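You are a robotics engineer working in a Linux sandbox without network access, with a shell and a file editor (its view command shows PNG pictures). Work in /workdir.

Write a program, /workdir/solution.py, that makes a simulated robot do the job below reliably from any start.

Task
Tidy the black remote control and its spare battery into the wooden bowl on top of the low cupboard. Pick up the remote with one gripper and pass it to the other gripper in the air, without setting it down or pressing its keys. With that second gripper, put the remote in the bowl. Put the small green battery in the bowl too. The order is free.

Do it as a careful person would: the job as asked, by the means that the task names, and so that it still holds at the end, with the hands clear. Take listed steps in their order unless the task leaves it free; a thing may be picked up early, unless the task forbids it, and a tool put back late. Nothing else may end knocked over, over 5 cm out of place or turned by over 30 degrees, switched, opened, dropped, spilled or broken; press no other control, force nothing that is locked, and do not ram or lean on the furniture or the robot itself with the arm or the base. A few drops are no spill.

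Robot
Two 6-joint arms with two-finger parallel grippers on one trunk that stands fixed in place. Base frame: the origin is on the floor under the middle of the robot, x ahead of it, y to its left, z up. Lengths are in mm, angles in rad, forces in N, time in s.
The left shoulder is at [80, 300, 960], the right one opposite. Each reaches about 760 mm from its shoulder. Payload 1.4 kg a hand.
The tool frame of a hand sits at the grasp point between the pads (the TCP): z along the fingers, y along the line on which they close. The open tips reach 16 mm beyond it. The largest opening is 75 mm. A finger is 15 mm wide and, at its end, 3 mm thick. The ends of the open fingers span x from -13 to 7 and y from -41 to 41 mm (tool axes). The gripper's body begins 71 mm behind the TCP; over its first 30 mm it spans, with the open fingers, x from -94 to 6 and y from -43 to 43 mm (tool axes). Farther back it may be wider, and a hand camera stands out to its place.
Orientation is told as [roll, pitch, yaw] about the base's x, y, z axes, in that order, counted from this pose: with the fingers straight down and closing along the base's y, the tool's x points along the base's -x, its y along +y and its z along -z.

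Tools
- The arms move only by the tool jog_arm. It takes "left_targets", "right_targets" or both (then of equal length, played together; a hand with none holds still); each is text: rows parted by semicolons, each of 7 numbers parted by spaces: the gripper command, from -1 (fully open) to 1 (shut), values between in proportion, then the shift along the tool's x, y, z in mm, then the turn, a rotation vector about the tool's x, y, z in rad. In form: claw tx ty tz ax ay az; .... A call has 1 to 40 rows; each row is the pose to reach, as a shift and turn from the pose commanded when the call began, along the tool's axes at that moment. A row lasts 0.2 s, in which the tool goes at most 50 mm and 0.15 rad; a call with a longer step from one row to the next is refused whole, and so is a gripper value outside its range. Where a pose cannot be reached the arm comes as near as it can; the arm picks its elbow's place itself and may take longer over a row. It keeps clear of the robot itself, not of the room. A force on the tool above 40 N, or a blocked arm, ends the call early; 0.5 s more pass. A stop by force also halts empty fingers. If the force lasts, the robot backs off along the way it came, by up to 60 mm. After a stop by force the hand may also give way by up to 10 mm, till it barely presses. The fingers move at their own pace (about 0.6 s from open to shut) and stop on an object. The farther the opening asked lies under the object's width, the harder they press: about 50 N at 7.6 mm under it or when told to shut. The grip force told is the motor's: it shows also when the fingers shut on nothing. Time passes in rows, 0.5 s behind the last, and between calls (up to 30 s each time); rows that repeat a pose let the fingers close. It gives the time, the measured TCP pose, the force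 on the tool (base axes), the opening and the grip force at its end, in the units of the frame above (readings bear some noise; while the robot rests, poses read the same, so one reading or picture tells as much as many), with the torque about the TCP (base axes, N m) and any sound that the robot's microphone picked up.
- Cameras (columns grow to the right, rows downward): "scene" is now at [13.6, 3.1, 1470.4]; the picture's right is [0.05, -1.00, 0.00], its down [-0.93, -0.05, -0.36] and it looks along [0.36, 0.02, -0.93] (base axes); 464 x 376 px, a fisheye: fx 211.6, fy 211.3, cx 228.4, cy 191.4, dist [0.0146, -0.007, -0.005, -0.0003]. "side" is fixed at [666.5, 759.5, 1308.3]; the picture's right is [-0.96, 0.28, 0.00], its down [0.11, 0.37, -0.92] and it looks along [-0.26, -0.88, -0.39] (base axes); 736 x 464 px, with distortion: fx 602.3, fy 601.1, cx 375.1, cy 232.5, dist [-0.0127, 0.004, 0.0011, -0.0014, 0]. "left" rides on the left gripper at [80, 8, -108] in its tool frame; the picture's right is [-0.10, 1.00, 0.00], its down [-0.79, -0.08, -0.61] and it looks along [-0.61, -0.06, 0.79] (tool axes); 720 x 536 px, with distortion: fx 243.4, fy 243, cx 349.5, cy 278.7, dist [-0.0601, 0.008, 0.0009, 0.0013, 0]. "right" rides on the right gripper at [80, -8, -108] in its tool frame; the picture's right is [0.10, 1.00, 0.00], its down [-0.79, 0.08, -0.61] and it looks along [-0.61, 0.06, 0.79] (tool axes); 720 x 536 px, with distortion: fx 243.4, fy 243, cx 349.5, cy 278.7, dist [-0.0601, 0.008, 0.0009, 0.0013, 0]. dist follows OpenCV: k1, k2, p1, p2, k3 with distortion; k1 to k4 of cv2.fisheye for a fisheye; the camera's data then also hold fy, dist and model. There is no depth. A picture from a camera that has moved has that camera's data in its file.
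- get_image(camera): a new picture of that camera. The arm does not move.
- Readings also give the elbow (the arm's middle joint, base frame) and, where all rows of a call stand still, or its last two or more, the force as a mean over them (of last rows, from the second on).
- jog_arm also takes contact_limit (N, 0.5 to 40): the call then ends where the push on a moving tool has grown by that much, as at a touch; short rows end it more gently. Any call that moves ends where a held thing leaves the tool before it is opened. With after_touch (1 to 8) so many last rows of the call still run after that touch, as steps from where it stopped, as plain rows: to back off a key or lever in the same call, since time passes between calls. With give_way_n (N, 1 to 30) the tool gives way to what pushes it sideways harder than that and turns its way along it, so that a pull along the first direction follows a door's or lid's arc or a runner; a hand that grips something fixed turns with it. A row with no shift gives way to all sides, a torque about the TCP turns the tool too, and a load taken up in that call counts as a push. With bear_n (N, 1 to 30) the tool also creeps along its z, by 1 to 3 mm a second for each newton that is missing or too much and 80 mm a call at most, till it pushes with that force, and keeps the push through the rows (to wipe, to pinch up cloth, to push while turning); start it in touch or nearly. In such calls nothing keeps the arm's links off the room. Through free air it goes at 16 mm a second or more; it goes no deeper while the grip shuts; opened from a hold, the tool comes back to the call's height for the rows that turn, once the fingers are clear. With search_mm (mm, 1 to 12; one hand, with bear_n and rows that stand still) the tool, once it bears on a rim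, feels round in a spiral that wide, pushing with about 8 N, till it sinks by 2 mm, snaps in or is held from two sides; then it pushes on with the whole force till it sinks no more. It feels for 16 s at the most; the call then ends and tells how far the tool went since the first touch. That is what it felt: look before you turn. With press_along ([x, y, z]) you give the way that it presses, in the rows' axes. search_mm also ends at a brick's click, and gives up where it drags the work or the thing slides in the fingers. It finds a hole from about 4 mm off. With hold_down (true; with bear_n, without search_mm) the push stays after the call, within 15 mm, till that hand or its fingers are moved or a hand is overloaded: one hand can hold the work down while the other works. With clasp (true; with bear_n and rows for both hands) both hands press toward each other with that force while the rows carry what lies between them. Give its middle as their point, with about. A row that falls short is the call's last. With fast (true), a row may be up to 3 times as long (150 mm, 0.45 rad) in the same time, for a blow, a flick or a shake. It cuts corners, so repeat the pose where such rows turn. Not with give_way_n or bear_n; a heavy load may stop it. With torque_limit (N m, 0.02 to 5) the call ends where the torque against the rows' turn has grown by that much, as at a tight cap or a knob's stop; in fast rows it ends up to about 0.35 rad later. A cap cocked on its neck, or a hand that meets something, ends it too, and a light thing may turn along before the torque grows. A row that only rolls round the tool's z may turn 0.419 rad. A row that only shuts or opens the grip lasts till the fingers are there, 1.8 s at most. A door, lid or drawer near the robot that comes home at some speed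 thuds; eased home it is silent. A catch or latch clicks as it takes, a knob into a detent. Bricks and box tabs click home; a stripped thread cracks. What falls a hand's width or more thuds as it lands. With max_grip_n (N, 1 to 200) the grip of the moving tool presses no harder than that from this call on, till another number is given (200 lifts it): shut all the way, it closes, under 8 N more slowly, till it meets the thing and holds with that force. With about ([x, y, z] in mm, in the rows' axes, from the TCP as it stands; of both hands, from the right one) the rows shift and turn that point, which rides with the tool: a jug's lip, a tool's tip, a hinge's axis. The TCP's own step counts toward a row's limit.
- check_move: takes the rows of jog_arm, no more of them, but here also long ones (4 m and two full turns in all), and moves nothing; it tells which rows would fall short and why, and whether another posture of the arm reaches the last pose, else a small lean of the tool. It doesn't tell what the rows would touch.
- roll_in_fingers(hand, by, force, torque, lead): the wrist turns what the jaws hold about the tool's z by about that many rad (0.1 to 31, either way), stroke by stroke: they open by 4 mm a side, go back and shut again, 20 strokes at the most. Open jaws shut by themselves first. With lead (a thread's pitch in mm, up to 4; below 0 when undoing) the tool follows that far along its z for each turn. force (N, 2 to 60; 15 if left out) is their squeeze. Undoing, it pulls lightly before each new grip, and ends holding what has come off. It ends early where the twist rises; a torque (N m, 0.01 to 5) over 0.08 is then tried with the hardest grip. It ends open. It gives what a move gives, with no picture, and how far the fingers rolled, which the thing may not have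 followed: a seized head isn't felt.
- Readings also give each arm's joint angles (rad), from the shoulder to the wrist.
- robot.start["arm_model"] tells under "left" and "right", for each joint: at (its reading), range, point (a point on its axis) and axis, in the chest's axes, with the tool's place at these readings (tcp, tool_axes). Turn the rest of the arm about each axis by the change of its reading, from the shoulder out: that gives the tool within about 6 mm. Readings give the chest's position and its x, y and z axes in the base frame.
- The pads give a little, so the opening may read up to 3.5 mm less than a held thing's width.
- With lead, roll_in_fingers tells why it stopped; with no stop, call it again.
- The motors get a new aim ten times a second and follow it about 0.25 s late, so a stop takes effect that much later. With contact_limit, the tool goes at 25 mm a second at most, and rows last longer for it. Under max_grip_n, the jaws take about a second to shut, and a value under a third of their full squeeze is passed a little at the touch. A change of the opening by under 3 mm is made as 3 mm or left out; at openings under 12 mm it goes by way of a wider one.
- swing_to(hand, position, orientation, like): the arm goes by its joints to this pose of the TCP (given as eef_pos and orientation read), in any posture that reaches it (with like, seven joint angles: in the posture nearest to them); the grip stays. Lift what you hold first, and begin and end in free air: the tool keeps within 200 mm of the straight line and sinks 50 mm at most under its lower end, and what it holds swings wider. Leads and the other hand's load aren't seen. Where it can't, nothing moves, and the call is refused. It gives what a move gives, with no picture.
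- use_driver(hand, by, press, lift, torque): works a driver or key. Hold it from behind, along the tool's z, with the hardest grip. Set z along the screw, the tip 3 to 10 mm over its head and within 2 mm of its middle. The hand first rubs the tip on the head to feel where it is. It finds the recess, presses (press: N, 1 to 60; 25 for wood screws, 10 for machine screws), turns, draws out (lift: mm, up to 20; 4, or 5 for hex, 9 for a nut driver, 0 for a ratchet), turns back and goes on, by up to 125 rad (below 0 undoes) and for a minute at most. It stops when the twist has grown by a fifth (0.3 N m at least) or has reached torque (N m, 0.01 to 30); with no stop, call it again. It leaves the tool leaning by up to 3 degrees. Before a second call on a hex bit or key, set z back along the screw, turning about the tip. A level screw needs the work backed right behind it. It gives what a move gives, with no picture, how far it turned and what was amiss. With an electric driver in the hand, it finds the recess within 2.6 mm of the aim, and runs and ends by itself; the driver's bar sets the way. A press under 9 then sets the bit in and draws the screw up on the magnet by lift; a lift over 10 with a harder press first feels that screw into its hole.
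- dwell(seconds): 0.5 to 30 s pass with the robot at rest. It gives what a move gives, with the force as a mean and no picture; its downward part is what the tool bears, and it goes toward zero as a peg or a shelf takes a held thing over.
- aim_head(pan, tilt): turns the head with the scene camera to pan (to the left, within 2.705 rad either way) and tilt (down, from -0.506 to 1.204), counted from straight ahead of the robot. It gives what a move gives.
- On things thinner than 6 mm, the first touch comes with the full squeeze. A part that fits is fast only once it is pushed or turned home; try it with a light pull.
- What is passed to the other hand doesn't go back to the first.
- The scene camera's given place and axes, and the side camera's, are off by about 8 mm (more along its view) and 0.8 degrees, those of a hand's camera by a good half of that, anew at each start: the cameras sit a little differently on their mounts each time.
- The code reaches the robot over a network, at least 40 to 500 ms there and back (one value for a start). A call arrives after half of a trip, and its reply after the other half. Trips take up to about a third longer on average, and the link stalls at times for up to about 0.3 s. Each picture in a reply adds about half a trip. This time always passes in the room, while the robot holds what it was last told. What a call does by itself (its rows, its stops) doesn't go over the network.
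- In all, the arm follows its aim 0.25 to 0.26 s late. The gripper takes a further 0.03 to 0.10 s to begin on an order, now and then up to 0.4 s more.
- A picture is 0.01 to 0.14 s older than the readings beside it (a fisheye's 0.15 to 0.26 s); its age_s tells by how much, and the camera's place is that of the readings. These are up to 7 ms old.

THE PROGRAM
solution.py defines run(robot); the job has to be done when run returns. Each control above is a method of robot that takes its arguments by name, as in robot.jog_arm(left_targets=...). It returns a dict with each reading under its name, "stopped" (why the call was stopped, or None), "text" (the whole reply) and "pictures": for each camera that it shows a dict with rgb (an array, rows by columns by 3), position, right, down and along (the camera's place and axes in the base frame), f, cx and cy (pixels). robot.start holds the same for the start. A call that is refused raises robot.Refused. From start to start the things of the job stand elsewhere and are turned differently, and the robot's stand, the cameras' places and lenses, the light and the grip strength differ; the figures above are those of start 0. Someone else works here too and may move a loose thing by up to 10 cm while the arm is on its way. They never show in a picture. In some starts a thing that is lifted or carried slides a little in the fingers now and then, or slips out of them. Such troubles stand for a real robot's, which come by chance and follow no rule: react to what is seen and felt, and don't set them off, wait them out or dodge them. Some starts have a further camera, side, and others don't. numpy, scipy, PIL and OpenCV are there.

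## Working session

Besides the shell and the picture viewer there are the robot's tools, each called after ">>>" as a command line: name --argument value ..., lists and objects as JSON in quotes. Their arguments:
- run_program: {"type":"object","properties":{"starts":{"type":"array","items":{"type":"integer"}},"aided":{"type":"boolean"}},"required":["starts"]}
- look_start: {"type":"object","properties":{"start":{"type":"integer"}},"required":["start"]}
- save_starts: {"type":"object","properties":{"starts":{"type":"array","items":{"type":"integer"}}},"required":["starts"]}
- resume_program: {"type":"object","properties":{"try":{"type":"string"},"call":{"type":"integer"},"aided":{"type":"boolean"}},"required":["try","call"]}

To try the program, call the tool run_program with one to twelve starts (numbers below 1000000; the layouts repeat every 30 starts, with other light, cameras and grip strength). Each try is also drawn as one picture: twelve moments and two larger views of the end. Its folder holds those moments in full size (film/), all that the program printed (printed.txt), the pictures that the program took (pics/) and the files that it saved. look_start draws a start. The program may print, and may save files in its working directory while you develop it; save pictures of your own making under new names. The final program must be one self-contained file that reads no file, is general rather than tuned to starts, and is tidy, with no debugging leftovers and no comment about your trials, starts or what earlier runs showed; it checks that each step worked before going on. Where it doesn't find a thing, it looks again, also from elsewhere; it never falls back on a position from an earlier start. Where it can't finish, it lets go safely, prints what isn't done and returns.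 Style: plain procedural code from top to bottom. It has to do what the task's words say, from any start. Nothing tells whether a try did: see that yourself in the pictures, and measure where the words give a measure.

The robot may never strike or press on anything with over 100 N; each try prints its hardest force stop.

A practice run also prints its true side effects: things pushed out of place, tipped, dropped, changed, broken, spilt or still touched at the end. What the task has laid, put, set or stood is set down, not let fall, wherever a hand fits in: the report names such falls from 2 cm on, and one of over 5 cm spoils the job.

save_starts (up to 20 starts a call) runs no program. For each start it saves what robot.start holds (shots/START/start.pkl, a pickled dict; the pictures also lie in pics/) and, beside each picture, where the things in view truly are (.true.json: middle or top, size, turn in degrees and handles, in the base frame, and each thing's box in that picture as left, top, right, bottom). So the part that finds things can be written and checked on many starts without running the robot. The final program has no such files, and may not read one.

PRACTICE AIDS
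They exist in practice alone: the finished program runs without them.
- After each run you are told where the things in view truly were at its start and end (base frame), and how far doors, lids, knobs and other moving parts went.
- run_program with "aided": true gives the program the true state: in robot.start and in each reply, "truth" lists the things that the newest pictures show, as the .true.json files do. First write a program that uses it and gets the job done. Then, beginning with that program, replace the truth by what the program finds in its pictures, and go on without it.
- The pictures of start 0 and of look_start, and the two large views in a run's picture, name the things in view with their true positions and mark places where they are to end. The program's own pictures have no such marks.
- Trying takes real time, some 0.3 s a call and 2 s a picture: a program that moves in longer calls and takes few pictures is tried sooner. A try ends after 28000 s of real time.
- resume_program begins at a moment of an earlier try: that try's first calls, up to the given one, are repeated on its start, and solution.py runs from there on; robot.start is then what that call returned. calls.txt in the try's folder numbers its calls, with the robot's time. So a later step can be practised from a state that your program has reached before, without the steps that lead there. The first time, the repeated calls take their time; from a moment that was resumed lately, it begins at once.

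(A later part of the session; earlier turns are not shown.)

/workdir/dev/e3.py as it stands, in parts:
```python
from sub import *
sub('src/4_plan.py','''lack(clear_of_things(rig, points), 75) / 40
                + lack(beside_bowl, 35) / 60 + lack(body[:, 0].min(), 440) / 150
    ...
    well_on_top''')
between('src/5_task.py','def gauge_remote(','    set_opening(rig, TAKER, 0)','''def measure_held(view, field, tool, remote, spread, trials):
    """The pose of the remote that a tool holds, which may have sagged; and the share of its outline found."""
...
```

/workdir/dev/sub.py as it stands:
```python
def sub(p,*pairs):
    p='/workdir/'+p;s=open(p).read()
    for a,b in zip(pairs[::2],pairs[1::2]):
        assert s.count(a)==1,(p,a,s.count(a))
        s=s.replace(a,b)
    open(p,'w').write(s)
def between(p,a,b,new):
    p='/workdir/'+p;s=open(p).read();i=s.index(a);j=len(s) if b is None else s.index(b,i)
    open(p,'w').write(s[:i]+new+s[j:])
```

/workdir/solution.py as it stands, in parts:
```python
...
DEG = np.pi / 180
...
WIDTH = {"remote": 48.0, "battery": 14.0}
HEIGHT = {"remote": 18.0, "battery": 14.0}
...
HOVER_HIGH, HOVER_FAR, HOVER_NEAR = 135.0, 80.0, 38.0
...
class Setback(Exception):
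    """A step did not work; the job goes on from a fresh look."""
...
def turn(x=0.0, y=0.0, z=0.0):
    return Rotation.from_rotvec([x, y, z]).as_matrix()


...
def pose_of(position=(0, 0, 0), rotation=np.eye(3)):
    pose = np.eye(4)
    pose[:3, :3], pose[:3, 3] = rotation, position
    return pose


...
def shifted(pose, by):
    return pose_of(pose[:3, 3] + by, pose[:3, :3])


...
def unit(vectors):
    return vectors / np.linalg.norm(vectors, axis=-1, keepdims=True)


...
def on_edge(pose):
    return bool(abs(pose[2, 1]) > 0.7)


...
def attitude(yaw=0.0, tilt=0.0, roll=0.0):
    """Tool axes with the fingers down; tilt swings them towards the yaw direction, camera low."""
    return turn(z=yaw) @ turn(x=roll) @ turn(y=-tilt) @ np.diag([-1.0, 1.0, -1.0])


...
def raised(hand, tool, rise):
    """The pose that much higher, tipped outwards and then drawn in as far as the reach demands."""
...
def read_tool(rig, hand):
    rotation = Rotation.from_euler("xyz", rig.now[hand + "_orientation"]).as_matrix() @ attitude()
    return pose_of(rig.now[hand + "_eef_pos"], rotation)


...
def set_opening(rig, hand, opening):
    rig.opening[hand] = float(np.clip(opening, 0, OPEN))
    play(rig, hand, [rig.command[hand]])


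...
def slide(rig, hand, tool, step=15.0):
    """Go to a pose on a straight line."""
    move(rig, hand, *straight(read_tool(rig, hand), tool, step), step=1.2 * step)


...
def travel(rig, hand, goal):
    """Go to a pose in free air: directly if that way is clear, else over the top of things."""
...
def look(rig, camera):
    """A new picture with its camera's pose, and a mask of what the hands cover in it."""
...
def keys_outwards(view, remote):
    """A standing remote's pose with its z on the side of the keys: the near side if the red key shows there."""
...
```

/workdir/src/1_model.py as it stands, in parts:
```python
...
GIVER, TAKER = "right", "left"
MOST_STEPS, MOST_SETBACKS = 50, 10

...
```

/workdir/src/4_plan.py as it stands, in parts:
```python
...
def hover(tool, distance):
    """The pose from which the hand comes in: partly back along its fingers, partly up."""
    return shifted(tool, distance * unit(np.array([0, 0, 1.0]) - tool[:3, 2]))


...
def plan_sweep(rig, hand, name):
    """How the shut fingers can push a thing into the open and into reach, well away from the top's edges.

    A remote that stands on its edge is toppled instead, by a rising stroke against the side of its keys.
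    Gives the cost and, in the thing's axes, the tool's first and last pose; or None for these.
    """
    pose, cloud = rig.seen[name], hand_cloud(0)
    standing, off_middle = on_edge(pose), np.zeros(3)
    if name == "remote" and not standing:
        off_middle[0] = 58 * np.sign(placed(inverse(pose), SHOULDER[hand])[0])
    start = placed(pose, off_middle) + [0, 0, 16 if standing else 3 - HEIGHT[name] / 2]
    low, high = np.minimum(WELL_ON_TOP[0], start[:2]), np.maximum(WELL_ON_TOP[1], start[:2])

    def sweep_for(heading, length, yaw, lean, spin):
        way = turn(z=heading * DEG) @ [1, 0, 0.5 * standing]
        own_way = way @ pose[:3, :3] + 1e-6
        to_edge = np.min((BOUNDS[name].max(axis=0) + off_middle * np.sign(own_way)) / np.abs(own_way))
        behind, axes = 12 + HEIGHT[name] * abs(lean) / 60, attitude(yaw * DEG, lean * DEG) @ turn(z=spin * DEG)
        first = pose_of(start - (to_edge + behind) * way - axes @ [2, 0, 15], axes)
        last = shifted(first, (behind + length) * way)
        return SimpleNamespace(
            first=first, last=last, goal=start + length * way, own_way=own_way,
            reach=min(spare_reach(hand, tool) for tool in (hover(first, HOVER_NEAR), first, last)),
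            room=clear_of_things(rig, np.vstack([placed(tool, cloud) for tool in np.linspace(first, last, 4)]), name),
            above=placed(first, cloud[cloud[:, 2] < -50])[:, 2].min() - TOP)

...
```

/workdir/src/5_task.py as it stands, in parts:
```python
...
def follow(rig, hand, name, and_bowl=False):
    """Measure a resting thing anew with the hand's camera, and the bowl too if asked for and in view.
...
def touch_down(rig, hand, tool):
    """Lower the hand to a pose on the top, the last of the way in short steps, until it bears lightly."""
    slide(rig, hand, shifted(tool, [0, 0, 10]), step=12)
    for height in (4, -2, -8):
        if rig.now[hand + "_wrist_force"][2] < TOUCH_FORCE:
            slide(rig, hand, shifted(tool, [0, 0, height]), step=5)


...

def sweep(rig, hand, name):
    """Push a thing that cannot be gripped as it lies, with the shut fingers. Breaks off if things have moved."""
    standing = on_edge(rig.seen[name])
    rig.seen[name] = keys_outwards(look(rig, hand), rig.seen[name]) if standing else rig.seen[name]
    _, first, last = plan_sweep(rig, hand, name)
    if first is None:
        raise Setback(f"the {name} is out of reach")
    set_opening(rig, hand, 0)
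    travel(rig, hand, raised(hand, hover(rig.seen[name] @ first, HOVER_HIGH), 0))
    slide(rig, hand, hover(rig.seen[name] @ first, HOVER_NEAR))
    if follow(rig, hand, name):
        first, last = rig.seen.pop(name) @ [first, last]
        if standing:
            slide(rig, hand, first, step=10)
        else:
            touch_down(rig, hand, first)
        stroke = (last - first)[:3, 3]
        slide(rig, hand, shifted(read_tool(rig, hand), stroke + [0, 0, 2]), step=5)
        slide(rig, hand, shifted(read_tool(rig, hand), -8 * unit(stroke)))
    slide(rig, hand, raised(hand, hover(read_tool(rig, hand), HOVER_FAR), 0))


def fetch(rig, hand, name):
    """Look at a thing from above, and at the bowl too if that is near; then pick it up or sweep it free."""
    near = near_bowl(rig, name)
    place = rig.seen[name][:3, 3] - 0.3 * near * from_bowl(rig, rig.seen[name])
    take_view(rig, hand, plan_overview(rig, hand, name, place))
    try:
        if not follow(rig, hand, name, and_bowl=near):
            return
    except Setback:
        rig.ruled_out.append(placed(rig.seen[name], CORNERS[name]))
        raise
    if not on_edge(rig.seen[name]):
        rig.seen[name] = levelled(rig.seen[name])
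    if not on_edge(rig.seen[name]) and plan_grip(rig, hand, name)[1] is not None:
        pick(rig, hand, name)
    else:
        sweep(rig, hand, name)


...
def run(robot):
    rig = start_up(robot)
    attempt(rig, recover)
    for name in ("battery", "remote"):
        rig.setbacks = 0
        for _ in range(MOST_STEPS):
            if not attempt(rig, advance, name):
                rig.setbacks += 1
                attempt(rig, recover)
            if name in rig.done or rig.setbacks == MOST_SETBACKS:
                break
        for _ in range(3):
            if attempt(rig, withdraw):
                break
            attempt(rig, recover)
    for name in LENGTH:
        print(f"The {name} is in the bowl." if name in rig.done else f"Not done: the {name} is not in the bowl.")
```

```bash
cd /workdir/dev; python - <<'P'
from sub import *
sub('src/4_plan.py','''is toppled instead, by a rising stroke against the side of its keys.''','''is toppled instead: the tips bear on its upper edge and draw that away
    from the side of the keys.''','''    Gives the cost and, in the thing's axes, the tool's first and last pose; or None for these.
''','''''','''    from the side of the keys.''','''    from the side of the keys. Gives the cost and, in the thing's axes, the tool's first and last pose or None.''',
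'''[0, 0, 16 if standing else 3 - HEIGHT[name] / 2]''','''[0, 0, WIDTH[name] / 2 if standing else 3 - HEIGHT[name] / 2]''',
'''        way = turn(z=heading * DEG) @ [1, 0, 0.5 * standing]
''','''        way, axes = turn(z=heading * DEG)[:, 0], attitude(yaw * DEG, lean * DEG) @ turn(z=spin * DEG)
''','''        behind, axes = 12 + HEIGHT[name] * abs(lean) / 60, attitude(yaw * DEG, lean * DEG) @ turn(z=spin * DEG)
        first = pose_of(start - (to_edge + behind) * way - axes @ [2, 0, 15], axes)
        last = shifted(first, (behind + length) * way)
''','''        behind = 0 if standing else to_edge + 12 + HEIGHT[name] * abs(lean) / 60
        first = pose_of(start - behind * way - axes @ [2, 0, 15], axes)
        last = shifted(first, (behind + length - to_edge) * way + [0, 0, -12 if standing else 2])
''')
between('src/5_task.py','def sweep(','def fetch(','''def sweep(rig, hand, name):
    """Push a thing that cannot be gripped as it rests, with the shut fingers. Breaks off if things have moved."""
    if on_edge(rig.seen[name]):
        rig.seen[name] = keys_outwards(look(rig, hand), rig.seen[name])
    _, first, last = plan_sweep(rig, hand, name)
    if first is None:
        raise Setback(f"the {name} is out of reach")
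    set_opening(rig, hand, 0)
    travel(rig, hand, raised(hand, hover(rig.seen[name] @ first, HOVER_HIGH), 0))
    slide(rig, hand, hover(rig.seen[name] @ first, HOVER_NEAR))
    if follow(rig, hand, name):
        stroke = (rig.seen[name] @ (last - first))[:3, 3]
        touch_down(rig, hand, rig.seen.pop(name) @ first)
        slide(rig, hand, shifted(read_tool(rig, hand), stroke), step=5)
        slide(rig, hand, shifted(read_tool(rig, hand), -8 * unit(stroke)))
    slide(rig, hand, raised(hand, hover(read_tool(rig, hand), HOVER_FAR), 0))


''')
P
cd ..; ./build.sh dev; sed -i 's/for name in ("battery", "remote"):/for name in ("remote",):/; s/MOST_STEPS, MOST_SETBACKS = 50, 10/MOST_STEPS, MOST_SETBACKS = 9, 2/' solution.py
```

```text
1383 lines
```

>>> resume_program --try "029_start91" --call 53 --aided true

```text
start 91: the program ran to its end; ended at 195 s after 67 calls; force stops 0; side effects: none; picture: runs/031_start91/film.png
truly, at the start (base frame, mm): remote control middle [570.0, -168.0, 809.0], turned -64.0 degrees; wooden salad bowl middle [530.0, 235.0, 855.0], turned 88.0 degrees; rechargeable battery middle [408.0, 10.0, 807.0], turned -133.0 degrees; remote control volume down key middle [538.0, -184.0, 820.0], slid to -0.0 (shut 0.0, open 2.0); remote control volume up key middle [568.0, -169.0, 820.0], slid to -0.0 (shut 0.0, open 2.0); remote control channel key middle [599.0, -154.0, 820.0], slid to -0.0 (shut 0.0, open 2.0); remote control power key middle [629.0, -139.0, 820.0], slid to -0.0 (shut 0.0, open 2.0); left games cupboard drawer middle [493.0, 375.0, 671.0], slid to 0.0 (shut 0.0, open 300.0); slate coaster middle [572.0, 448.0, 809.0], turned -93.0 degrees; right games cupboard drawer middle [493.0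, -75.0, 671.0], slid to 0.0 (shut 0.0, open 300.0)
truly, at the end (base frame, mm): remote control middle [527.0, 238.0, 882.0], turned 71.0 degrees; wooden salad bowl middle [530.0, 235.0, 855.0], turned 87.0 degrees; rechargeable battery middle [408.0, 10.0, 807.0], turned -133.0 degrees; remote control power key middle [466.0, 258.0, 900.0], slid to -0.0 (shut 0.0, open 2.0); remote control channel key middle [498.0, 247.0, 897.0], slid to -0.0 (shut 0.0, open 2.0); remote control volume up key middle [530.0, 237.0, 894.0], slid to -0.0 (shut 0.0, open 2.0); slate coaster middle [572.0, 448.0, 809.0], turned -93.0 degrees; remote control volume down key middle [562.0, 226.0, 890.0], slid to -0.0 (shut 0.0, open 2.0); slate coaster middle [571.0, 451.0, 803.0], turned -90.0 degrees; left games cupboard drawer middle [493.0, 375.0, 671.0], slid to 0.0 (shut 0.0, open 300.0); film disc middle [624.0, 561.0, 801.0], turned -180.0 degrees
truly, parts that move: remote control volume down key slides from 0 (shut) to 2 (open) mm: -0 at the start, -0 to -0 on the way, -0 at the end; remote control volume up key slides from 0 (shut) to 2 (open) mm: -0 at the start, -0 to -0 on the way, -0 at the end; remote control channel key slides from 0 (shut) to 2 (open) mm: -0 at the start, -0 to -0 on the way, -0 at the end; remote control power key slides from 0 (shut) to 2 (open) mm: -0 at the start, -0 to -0 on the way, -0 at the end; left games cupboard drawer slides from 0 (shut) to 300 (open) mm: 0 at the start, 0 to 0 on the way, 0 at the end; right games cupboard drawer slides from 0 (shut) to 300 (open) mm: 0 at the start, 0 to 0 on the way, 0 at the end; lounge blind slat 29 turns from -75 (shut) to 75 (open) degrees: -22 at the start, -22 to -22 on the way, -22 at the end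; lounge blind slat 28 turns from -75 (shut) to 75 (open) degrees: -22 at the start, -22 to -22 on the way, -22 at the end
The remote is in the bowl.
Not done: the battery is not in the bowl.
```

```bash
cd /workdir; d=$(ls -d runs/03*_start91 | tail -1); sed -n '/SWEEP/,$p' $d/trace.txt | grep -v "open .* 75 \|calibrate\|bowl\|battery" | awk '!(/measure/ && s==$1$4){print} {s=$1$4}' | cut -c1-125 | head -22
```

```text
#12 105s SWEEP right remote
#14 109s     open right 0 gap 0.0 force 40.0 z 997
#15 111s     move right (544 -152 998 y13 p-24.9 r0.4) err [2.2 2.3 3.8] 0.9deg F [7.2 1.3 2.8] gap 0.0
#16 113s     move right (558 -150 900 y13 p-21.3 r0.1) err [-1.   0.2  0.7] 0.3deg F [1.  0.7 1.9] gap 0.0
#17 113s   measure remote (566 -148 822 y47 p-1.6 r87.0) found 0.96 true [561, -150, 824] y226 t90
#18 115s     move right (561 -151 868 y13 p-20.8 r1.4) err [-1.6 -1.  -3.1] 0.5deg F [3.6 1.  2.8] gap 0.0
#19 116s     move right (562 -149 868 y13 p-21.6 r1.6) err [-0.3  0.3  3.3] 0.4deg F [2.5 0.4 2.3] gap 0.0
#20 118s     move right (566 -148 867 y13 p-22.5 r1.6) err [3.9 1.4 8.4] 1.3deg F [5.8 1.9 6. ] gap 0.0
#21 119s     move right (568 -148 866 y13 p-23.1 r1.7) err [ 5.   1.4 13.4] 1.9deg F [ 4.4  1.1 10.4] gap 0.0
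#22 121s     move right (594 -174 851 y13 p-22.9 r1.7) err [-0.2 -1.  -2.5] 0.3deg F [-8.3 -1.8 -1.4] gap 0.0
#23 122s     move right (585 -170 845 y12 p-21.9 r1.6) err [-3.  -2.1 -8.9] 1.1deg F [11.   2.3 -0.7] gap 0.0
#24 124s     move right (570 -175 925 y12 p-22.2 r1.7) err [-0.4  0.1  1.3] 0.3deg F [ 0.4  1.2 -2.7] gap 0.0
#25 128s     move right (307 -400 990 y-20 p-7.5 r-0.1) err [-2.9 -0.3 -0.3] 0.5deg F [ 5.8 -1.4  2.7] gap 0.0
#28 130s   measure remote (560 -136 809 y46 p0.0 r0.0) found 1.00 true [567, -143, 809] y46 t0
#28 130s FETCH right remote
#30 136s     move right (493 -157 1001 y18 p-14.5 r0.3) err [0.4 0.9 0.7] 0.3deg F [-11.3  -3.9  -5.8] gap 74.7
#31 136s   measure remote (579 -140 803 y47 p-2.1 r9.5) found 1.00 true [567, -143, 809] y46 t0
#31 136s PICK right remote
#33 140s     move right (508 -215 882 y47 p-37.3 r0.1) err [-2.7 -2.9 -5.3] 0.7deg F [ 0.4  0.4 -0.7] gap 74.7
#34 140s   measure remote (575 -137 809 y46 p-1.1 r-1.6) found 1.00 true [567, -143, 809] y46 t0
#36 143s     move right (513 -200 850 y47 p-39.1 r-1.7) err [-2.  -0.5 -0.2] 0.3deg F [ 0.3 -1.   2.7] gap 74.7
#37 143s   measure remote (573 -135 810 y46 p-0.9 r-1.6) found 1.00 true [567, -143, 809] y46 t0
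```

```bash
cd /workdir; cat build.sh; wc -l src/*.py; ls runs | tail -5
```

```text
#!/bin/bash
cd /workdir
python - "$1" <<'P'
import glob,sys
parts=[open(f).read().strip('\n') for f in sorted(glob.glob('src/[0-9]_*.py'))]
s='\n\n\n'.join(parts)+'\n'
if sys.argv[1]=='dev': s+=open('dev/wrap.py').read()
open('solution.py','w').write(s); compile(s,'solution.py','exec'); print(len(s.splitlines()),'lines')
P
  259 src/1_model.py
  169 src/2_motion.py
  283 src/3_vision.py
  233 src/4_plan.py
  367 src/5_task.py
 1311 total
028_start91
029_start103
029_start91
030_start91
031_start91
```

```bash
cd /workdir; cat src/1_model.py src/2_motion.py
```

```text
"""Tidy the remote control and its spare battery into the wooden bowl.

The battery goes in first. Then the right hand picks up the remote by the sides of one end and
passes it to the left hand, which lays it in the bowl. The head camera finds the things roughly;
every grip and every laying in the bowl is aimed with the camera of the hand that does it.

Lengths are in mm. A pose is a 4 x 4 matrix. A thing's x runs along its length, its z is up.
"""
from functools import lru_cache
from itertools import combinations, product
from types import SimpleNamespace

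import cv2
import numpy as np
from scipy.ndimage import distance_transform_edt, map_coordinates
from scipy.optimize import least_squares, minimize
from scipy.spatial import ConvexHull, cKDTree
from scipy.spatial.transform import Rotation

DEG = np.pi / 180
HANDS = ("left", "right")
GIVER, TAKER = "right", "left"
MOST_STEPS, MOST_SETBACKS = 50, 10

# The cupboard's top: its height, the area that is searched, two corners of the part
# that is well away from its edges, and places to look at it from.
TOP = 800.0
AREA = (250.0, 880.0, -520.0, 760.0)
WELL_ON_TOP = np.array([(430.0, -230.0), (660.0, 400.0)])
LOOKOUTS = (("left", 450, 380), ("left", 640, 330), ("left", 600, 60), ("left", 430, 80),
            ("right", 430, -260), ("right", 620, -260), ("right", 600, -50))

# The things: their sizes, and the heights of their origins on the top and below the bowl's rim.
LENGTH = {"remote": 180.0, "battery": 50.0}
WIDTH = {"remote": 48.0, "battery": 14.0}
HEIGHT = {"remote": 18.0, "battery": 14.0}
REST_Z = {"remote": TOP + 9, "battery": TOP + 7, "bowl": TOP + 110}
IN_BOWL_Z = {"remote": -29.0, "battery": -93.0}
# The bowl's profile as radius and height; its origin is the middle of the rim.
BOWL_OUTSIDE = np.array([(50, -110), (52, -100), (70, -85), (87, -65), (101, -40), (108, -12), (109, -2)], float)
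BOWL_INSIDE = np.array([(0, -99), (33, -98), (50, -91), (65, -79), (81, -61), (94, -39), (101, -12), (102, 0)], float)

# The arms: shoulder, links, joint limits and the lag that friction leaves in each joint.
SIDE = {"left": 1.0, "right": -1.0}
SHOULDER = {hand: np.array([60.0, 300.0 * SIDE[hand], 960.0]) for hand in HANDS}
SHOULDER_OUT, UPPER_ARM, FOREARM, ELBOW_KINK, WRIST = 20.0, 264.0, 252.24, 0.2402, 74.0
WRIST_TO_TCP = np.array([44.0, 0.0, 166.3])
JOINT_LOW = np.array([-2.58, -1.53, 0.04, -1.53, 0.04, -2.05])
JOINT_HIGH = np.array([3.01, 2.05, 3.05, 1.53, 3.10, 2.05])
FRICTION_LAG = np.array([0.004, 0.011, 0.010, 0.007, 0.005, 0.006])

# The hands: their openings, where the pads pinch, and the distances from which a grip is aimed.
OPEN, RELEASE = 75.0, 15.0
PINCH = np.array([1.0, 0.0, 10.0])
HOVER_HIGH, HOVER_FAR, HOVER_NEAR = 135.0, 80.0, 38.0
TOUCH_FORCE = 9.0


class Setback(Exception):
    """A step did not work; the job goes on from a fresh look."""


# ---------------------------------------------------------------- geometry

def turn(x=0.0, y=0.0, z=0.0):
    return Rotation.from_rotvec([x, y, z]).as_matrix()


def turn_of(rotation):
    return Rotation.from_matrix(rotation).as_rotvec()


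def pose_of(position=(0, 0, 0), rotation=np.eye(3)):
    pose = np.eye(4)
    pose[:3, :3], pose[:3, 3] = rotation, position
    return pose


def inverse(pose):
    return pose_of(-pose[:3, :3].T @ pose[:3, 3], pose[:3, :3].T)


def placed(pose, points):
    return np.asarray(points, float) @ pose[:3, :3].T + pose[:3, 3]


def shifted(pose, by):
    return pose_of(pose[:3, 3] + by, pose[:3, :3])


def turned(pose, rotation, about):
    return pose_of(about + rotation @ (pose[:3, 3] - about), rotation @ pose[:3, :3])


def apart(a, b):
    """The distance and the angle between two poses."""
    return np.linalg.norm(a[:3, 3] - b[:3, 3]), np.linalg.norm(turn_of(a[:3, :3].T @ b[:3, :3]))


def unit(vectors):
    return vectors / np.linalg.norm(vectors, axis=-1, keepdims=True)


def levelled(pose):
    return pose_of(pose[:3, 3], turn(z=np.arctan2(pose[1, 0], pose[0, 0])))


def on_edge(pose):
    return bool(abs(pose[2, 1]) > 0.7)


def drooped(tool, thing, angle):
    """A held thing's pose after it has sagged that far about the fingers' pinch."""
    pinch, axis = placed(tool, PINCH), tool[:3, 1]
    down = np.sign(np.cross([0, 0, 1], thing[:3, 3] - pinch) @ axis)
    return turned(thing, turn(*(down * angle * axis)), pinch)


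def attitude(yaw=0.0, tilt=0.0, roll=0.0):
    """Tool axes with the fingers down; tilt swings them towards the yaw direction, camera low."""
    return turn(z=yaw) @ turn(x=roll) @ turn(y=-tilt) @ np.diag([-1.0, 1.0, -1.0])


def box(xs, ys, zs):
    return np.array(list(product(xs, ys, zs)), float)


def ring(radius, count):
    angles = np.arange(count) * 2 * np.pi / count
    return radius * np.c_[np.cos(angles), np.sin(angles)]


def filled(parts, spacing):
    """Points spread through convex parts that are given by their corners."""
    points = np.vstack([np.linspace(a, b, 2 + int(np.linalg.norm(b - a) / spacing))
                        for part in parts for a, b in combinations(part, 2)])
    points = np.vstack([*parts, points])
    return points[np.unique(np.round(points / spacing), axis=0, return_index=True)[1]]


# ---------------------------------------------------------------- shapes

CORNERS = {
    "remote": np.vstack([box((-90, 90), (-20, 20), (-4, 4)), box((-86, 86), (-24, 24), (-4, 4)),
                         box((-86, 86), (-20, 20), (-9, 9))]),
    "battery": np.array([(x, y, z) for x in (-24.3, 24.3) for y, z in ring(6.9, 16)]),
    "bowl": np.array([(x, y, z) for radius, z in BOWL_OUTSIDE for x, y in ring(radius, 48)]),
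}
BOUNDS = {name: box((-1, 1), (-1, 1), (-1, 1)) * [LENGTH[name], WIDTH[name], HEIGHT[name]] / 2 for name in LENGTH}
BODY = {name: filled([BOUNDS[name]], 10) for name in LENGTH}
CAMERA_PARTS = [box((79, 100), (-17, 17), (-110, -130)), box((-14, 80), (0,), (-120,))]


def hand_parts(gap):
    """The fingers, their heels, the body and the wrist as convex parts, in the tool's axes."""
    parts = []
    for side in (-1, 1):
        inner, tip, outer = side * gap / 2, side * (gap / 2 + 3), side * (gap / 2 + 22)
        parts.append(np.vstack([box((-3, 8), (inner, tip), (15,)), box((-57, 8), (inner, outer), (-48, -70))]))
        parts.append(box((-95, -57), (inner, outer), (-56, -70)))
    return parts + [box((-94, 8), (-43, 43), (-66, -101)), box((-74, -14), (-29, 29), (-101, -200))]


@lru_cache(maxsize=None)
def hand_cloud(gap):
    return filled(hand_parts(gap) + CAMERA_PARTS, 12)


def bowl_distances(profile, hollow):
    """A table, by radius and height, of the distance to the bowl from within it or from outside."""
    radius, height = np.meshgrid(np.arange(300.0), np.arange(-150.0, 200.0), indexing="ij")
    within = radius < np.interp(height, profile[:, 1], profile[:, 0])
    free = (within if hollow else ~within) | (height > 0)
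    return distance_transform_edt(free) - distance_transform_edt(~free)


BOWL_DISTANCE = {True: bowl_distances(BOWL_INSIDE, True), False: bowl_distances(BOWL_OUTSIDE, False)}


def bowl_clearance(points, middle, hollow=False):
    """How far the points stay from the bowl: from its outside, or from its inner wall if hollow."""
    offset = points - middle
    place = [np.hypot(offset[..., 0], offset[..., 1]), offset[..., 2] + 150]
    return map_coordinates(BOWL_DISTANCE[hollow], place, order=1, mode="nearest").min(axis=-1)


def thing_clearance(points, name, pose):
    """How far the points stay from a lying thing."""
    half = np.array([LENGTH[name], WIDTH[name], HEIGHT[name] + 6]) / 2
    beyond = np.abs(placed(inverse(pose), points)) - half
    return (np.linalg.norm(np.maximum(beyond, 0), axis=1) + np.minimum(beyond.max(axis=1), 0)).min()


# ---------------------------------------------------------------- kinematics

def tool_at(hand, joints):
    """The tool's pose for these joint angles."""
    swing, shoulder, elbow, pitch, yaw, roll = joints
    plane = turn(z=-SIDE[hand] * swing)
    bend, down = shoulder + elbow - ELBOW_KINK, shoulder + elbow + pitch - np.pi / 2
    out = SHOULDER_OUT + UPPER_ARM * np.sin(shoulder) + FOREARM * np.sin(bend) + WRIST * np.cos(down)
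    up = UPPER_ARM * np.cos(shoulder) + FOREARM * np.cos(bend) - WRIST * np.sin(down)
    axes = (plane @ turn(y=down) @ turn(z=SIDE[hand] * (yaw - np.pi / 2)) @ turn(y=np.pi / 2)
            @ turn(z=-SIDE[hand] * roll))
    return pose_of(SHOULDER[hand] + plane @ [out, 0, up] + axes @ WRIST_TO_TCP, axes)


def joints_for(hand, tool):
    """The joint angles for a tool pose, and the arm's spare length in mm (negative: too short)."""
    wrist = tool[:3, 3] - tool[:3, :3] @ WRIST_TO_TCP - SHOULDER[hand]
    swing = np.arctan2(wrist[1], wrist[0])
    x, _, z = (turn(z=-swing) @ tool[:3, :3]).T
    down = np.arctan2(-z[2], z[0])
    level = np.array([-np.sin(down), 0, -np.cos(down)])
    roll = np.arctan2(level @ np.cross(x, z), level @ x)
    out = np.hypot(wrist[0], wrist[1]) - SHOULDER_OUT - WRIST * np.cos(down)
    up = wrist[2] + WRIST * np.sin(down)
    span = np.hypot(out, up)
    bend = np.arccos(np.clip((span ** 2 - UPPER_ARM ** 2 - FOREARM ** 2) / (2 * UPPER_ARM * FOREARM), -1, 1))
    shoulder = np.arctan2(out, up) - np.arctan2(FOREARM * np.sin(bend), UPPER_ARM + FOREARM * np.cos(bend))
    elbow = bend + ELBOW_KINK
    joints = np.array([-SIDE[hand] * swing, shoulder, elbow, down + np.pi / 2 - shoulder - elbow,
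                       np.pi / 2 + SIDE[hand] * np.arcsin(np.clip(z[1], -1, 1)), -SIDE[hand] * roll])
    return joints, UPPER_ARM + FOREARM - span


def spare_reach(hand, tool):
    """Roughly how many mm a pose lies within what the arm's length and its joints allow."""
    joints, spare_length = joints_for(hand, tool)
    return min(spare_length, 130 * (joints - JOINT_LOW).min(), 130 * (JOINT_HIGH - joints).min())


def within_limits(joints):
    return np.clip(joints, JOINT_LOW + 0.015, JOINT_HIGH - 0.015)


def outward(hand, position):
    return unit((position - SHOULDER[hand]) * [1, 1, 0])


def bearing(hand, position):
    x, y, _ = outward(hand, position)
    return np.arctan2(y, x)


def raised(hand, tool, rise):
    """The pose that much higher, tipped outwards and then drawn in as far as the reach demands."""
    tool = shifted(tool, [0, 0, rise])
    out = outward(hand, tool[:3, 3])
    for _ in range(60):
        joints, spare_length = joints_for(hand, tool)
        if spare_length >= 7 and joints[3] < JOINT_HIGH[3] - 0.05:
            break
        if tool[:3, 2] @ out < 0.5:
            tool = turned(tool, turn(*(1.5 * DEG * np.cross(out, [0, 0, 1]))), tool[:3, 3])
        else:
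            tool = shifted(tool, -5 * out)
    return tool_at(hand, within_limits(joints))


# ---------------------------------------------------------------- moving

def other(hand):
    return "left" if hand == "right" else "right"


def read_tool(rig, hand):
    rotation = Rotation.from_euler("xyz", rig.now[hand + "_orientation"]).as_matrix() @ attitude()
    return pose_of(rig.now[hand + "_eef_pos"], rotation)


def read_joints(rig, hand):
    return np.delete(np.array(rig.now[hand + "_joint angles"], float), 2)


def read_gap(rig, hand):
    return float(rig.now[hand + "_finger_gap"])


def play(rig, hand, tools):
    """Send tool poses as rows. A call that ends early is a setback."""
    claw = 1 - 2 * rig.opening[hand] / OPEN
    for first in range(0, len(tools), 40):
        batch = tools[first:first + 40]
        steps = [inverse(rig.command[hand]) @ tool for tool in batch]
        rows = "; ".join(" ".join(f"{value:.4f}" for value in (claw, *step[:3, 3], *turn_of(step[:3, :3])))
                         for step in steps)
        rig.now = rig.robot.jog_arm(**{hand + "_targets": rows})
        rig.command[hand] = batch[-1]
        if rig.now["stopped"] or "out of reach" in rig.now["text"]:
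            rig.command[hand] = read_tool(rig, hand)
            rig.adrift.add(hand)
            raise Setback(rig.now["stopped"] or f"the {hand} arm fell short")


def set_opening(rig, hand, opening):
    rig.opening[hand] = float(np.clip(opening, 0, OPEN))
    play(rig, hand, [rig.command[hand]])


def pin_command(rig, hand):
    """Make the commanded pose known again, by an absolute move to where the hand is."""
    tool = read_tool(rig, hand)
    orientation = Rotation.from_matrix(tool[:3, :3] @ attitude()).as_euler("xyz")
    try:
        rig.now = rig.robot.swing_to(hand=hand, position=tool[:3, 3].tolist(), orientation=orientation.tolist())
    except rig.robot.Refused:
        return
    rig.command[hand] = tool
    rig.adrift.discard(hand)


def shares(distance, angle, step):
    """Even fractions of a way, each at most step mm long or a turn to match."""
    count = int(max(distance, angle * 270) / step) + 1
    return np.arange(1, count + 1) / count


def straight(a, b, step):
    """Poses on the straight line from a to b, without a itself."""
    swing = turn_of(b[:3, :3] @ a[:3, :3].T)
    return [pose_of(a[:3, 3] + (b[:3, 3] - a[:3, 3]) * share, turn(*(swing * share)) @ a[:3, :3])
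            for share in shares(*apart(a, b), step)]


def joint_path(hand, stops, step):
    """Joint angles from stop to stop, the tool going at most about step mm from one to the next."""
    path = []
    for a, b in zip(stops, stops[1:]):
        tools = [tool_at(hand, a + (b - a) * share) for share in np.linspace(0, 1, 5)]
        distance, angle = np.max([apart(p, q) for p, q in zip(tools, tools[1:])], axis=0) * 4
        path += [a + (b - a) * share for share in shares(distance, angle, step)]
    return path


def move(rig, hand, *tools, step=20.0):
    """Move through the poses; each joint's command leads by what its friction holds back."""
    stops = [read_joints(rig, hand)] + [joints_for(hand, tool)[0] for tool in tools]
    lead = joints_for(hand, rig.command[hand])[0] - stops[0]
    if hand in rig.adrift:
        stops[0], lead = stops[0] + lead, np.zeros(6)
    rows = []
    for a, b in zip(stops, stops[1:]):
        way = np.sign(b - a) * (np.abs(b - a) > 0.002)
        lead = way * np.clip(way * lead, FRICTION_LAG, 2 * FRICTION_LAG)
        rows += [tool_at(hand, within_limits(joints + lead)) for joints in joint_path(hand, [a, b], step)]
    play(rig, hand, straight(rig.command[hand], rows[0], 36) + rows[1:])


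def slide(rig, hand, tool, step=15.0):
    """Go to a pose on a straight line."""
    move(rig, hand, *straight(read_tool(rig, hand), tool, step), step=1.2 * step)


def load_cloud(rig, hand):
    """Points of the hand and of what it holds, also as that may sag, in the tool's axes."""
    tool, cloud = read_tool(rig, hand), hand_cloud(5 * round(read_gap(rig, hand) / 5))
    for angle in (0, 10 * DEG) if rig.held[hand] else ():
        load = inverse(tool) @ drooped(tool, tool @ rig.in_hand[hand], angle)
        cloud = np.vstack([cloud, placed(load, BODY[rig.held[hand]])])
    return cloud


def clearances(rig, points, ignore=None):
    """How far the points stay from the robot's stand and from each of the things on the top."""
    return [np.maximum(points[:, 0] - 160, points[:, 2] - 930).min()] + [
        bowl_clearance(points, pose[:3, 3]) if name == "bowl" else thing_clearance(points, name, pose)
        for name, pose in rig.seen.items() if name != ignore]


def clear_of_things(rig, points, ignore=None):
    return min(clearances(rig, points, ignore))


def lifted_clear(rig, hand, tool, height):
    """The pose raised until the hand and its load are wholly above that height."""
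    cloud, high = load_cloud(rig, hand), tool
    for rise in range(5, 250, 10):
        if placed(high, cloud)[:, 2].min() >= height:
            break
        high = raised(hand, tool, rise)
    return high


def travel(rig, hand, goal):
    """Go to a pose in free air: directly if that way is clear, else over the top of things."""
    if hand in rig.adrift:
        pin_command(rig, hand)
    here, cloud = read_tool(rig, hand), load_cloud(rig, hand)
    other_hand = cKDTree(placed(read_tool(rig, other(hand)), load_cloud(rig, other(hand))))

    def room(tool):
        points = placed(tool, cloud)
        return np.r_[points[:, 2].min() - TOP, other_hand.query(points)[0].min() - 15, clearances(rig, points)]

    def wanted(tool):
        """The room that is wanted from each obstacle: less from one that an end of the way is close to."""
        return np.minimum(35, np.min([at_end + 0.15 * apart(tool, end)[0] for end, at_end in ends], axis=0))

    def margin(route):
        path = joint_path(hand, [joints_for(hand, tool)[0] for tool in (here, *route)], 15)
        return min((room(tool) - wanted(tool)).min() for tool in (tool_at(hand, joints) for joints in path))

    ends = [(end, room(end)) for end in (here, goal)]
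    routes = [[goal]]
    for height in (TOP + 60, TOP + 140, TOP + 180):
        up, down = lifted_clear(rig, hand, here, height), lifted_clear(rig, hand, goal, height)
        routes += [[up, goal], [down, goal], [up, down, goal]]
    routes.append([up, parking(hand), down, goal])
    route = next((route for route in routes if margin(route) > -5), None) or max(routes, key=margin)
    move(rig, hand, *route, step=22.0 if rig.held[hand] else 32.0)
    if apart(read_tool(rig, hand), goal)[0] > 30:
        raise Setback(f"the {hand} hand has not got where it was sent")


def lift(rig, hand, rise):
    here = read_tool(rig, hand)
    move(rig, hand, *(raised(hand, here, rise * share) for share in shares(rise, 0, 18)))


def parking(hand):
    return pose_of([310, 400 * SIDE[hand], 990], attitude(20 * DEG * SIDE[hand], 8 * DEG))


def park(rig, hand):
    if apart(read_tool(rig, hand), parking(hand))[0] > 25:
        travel(rig, hand, parking(hand))
```

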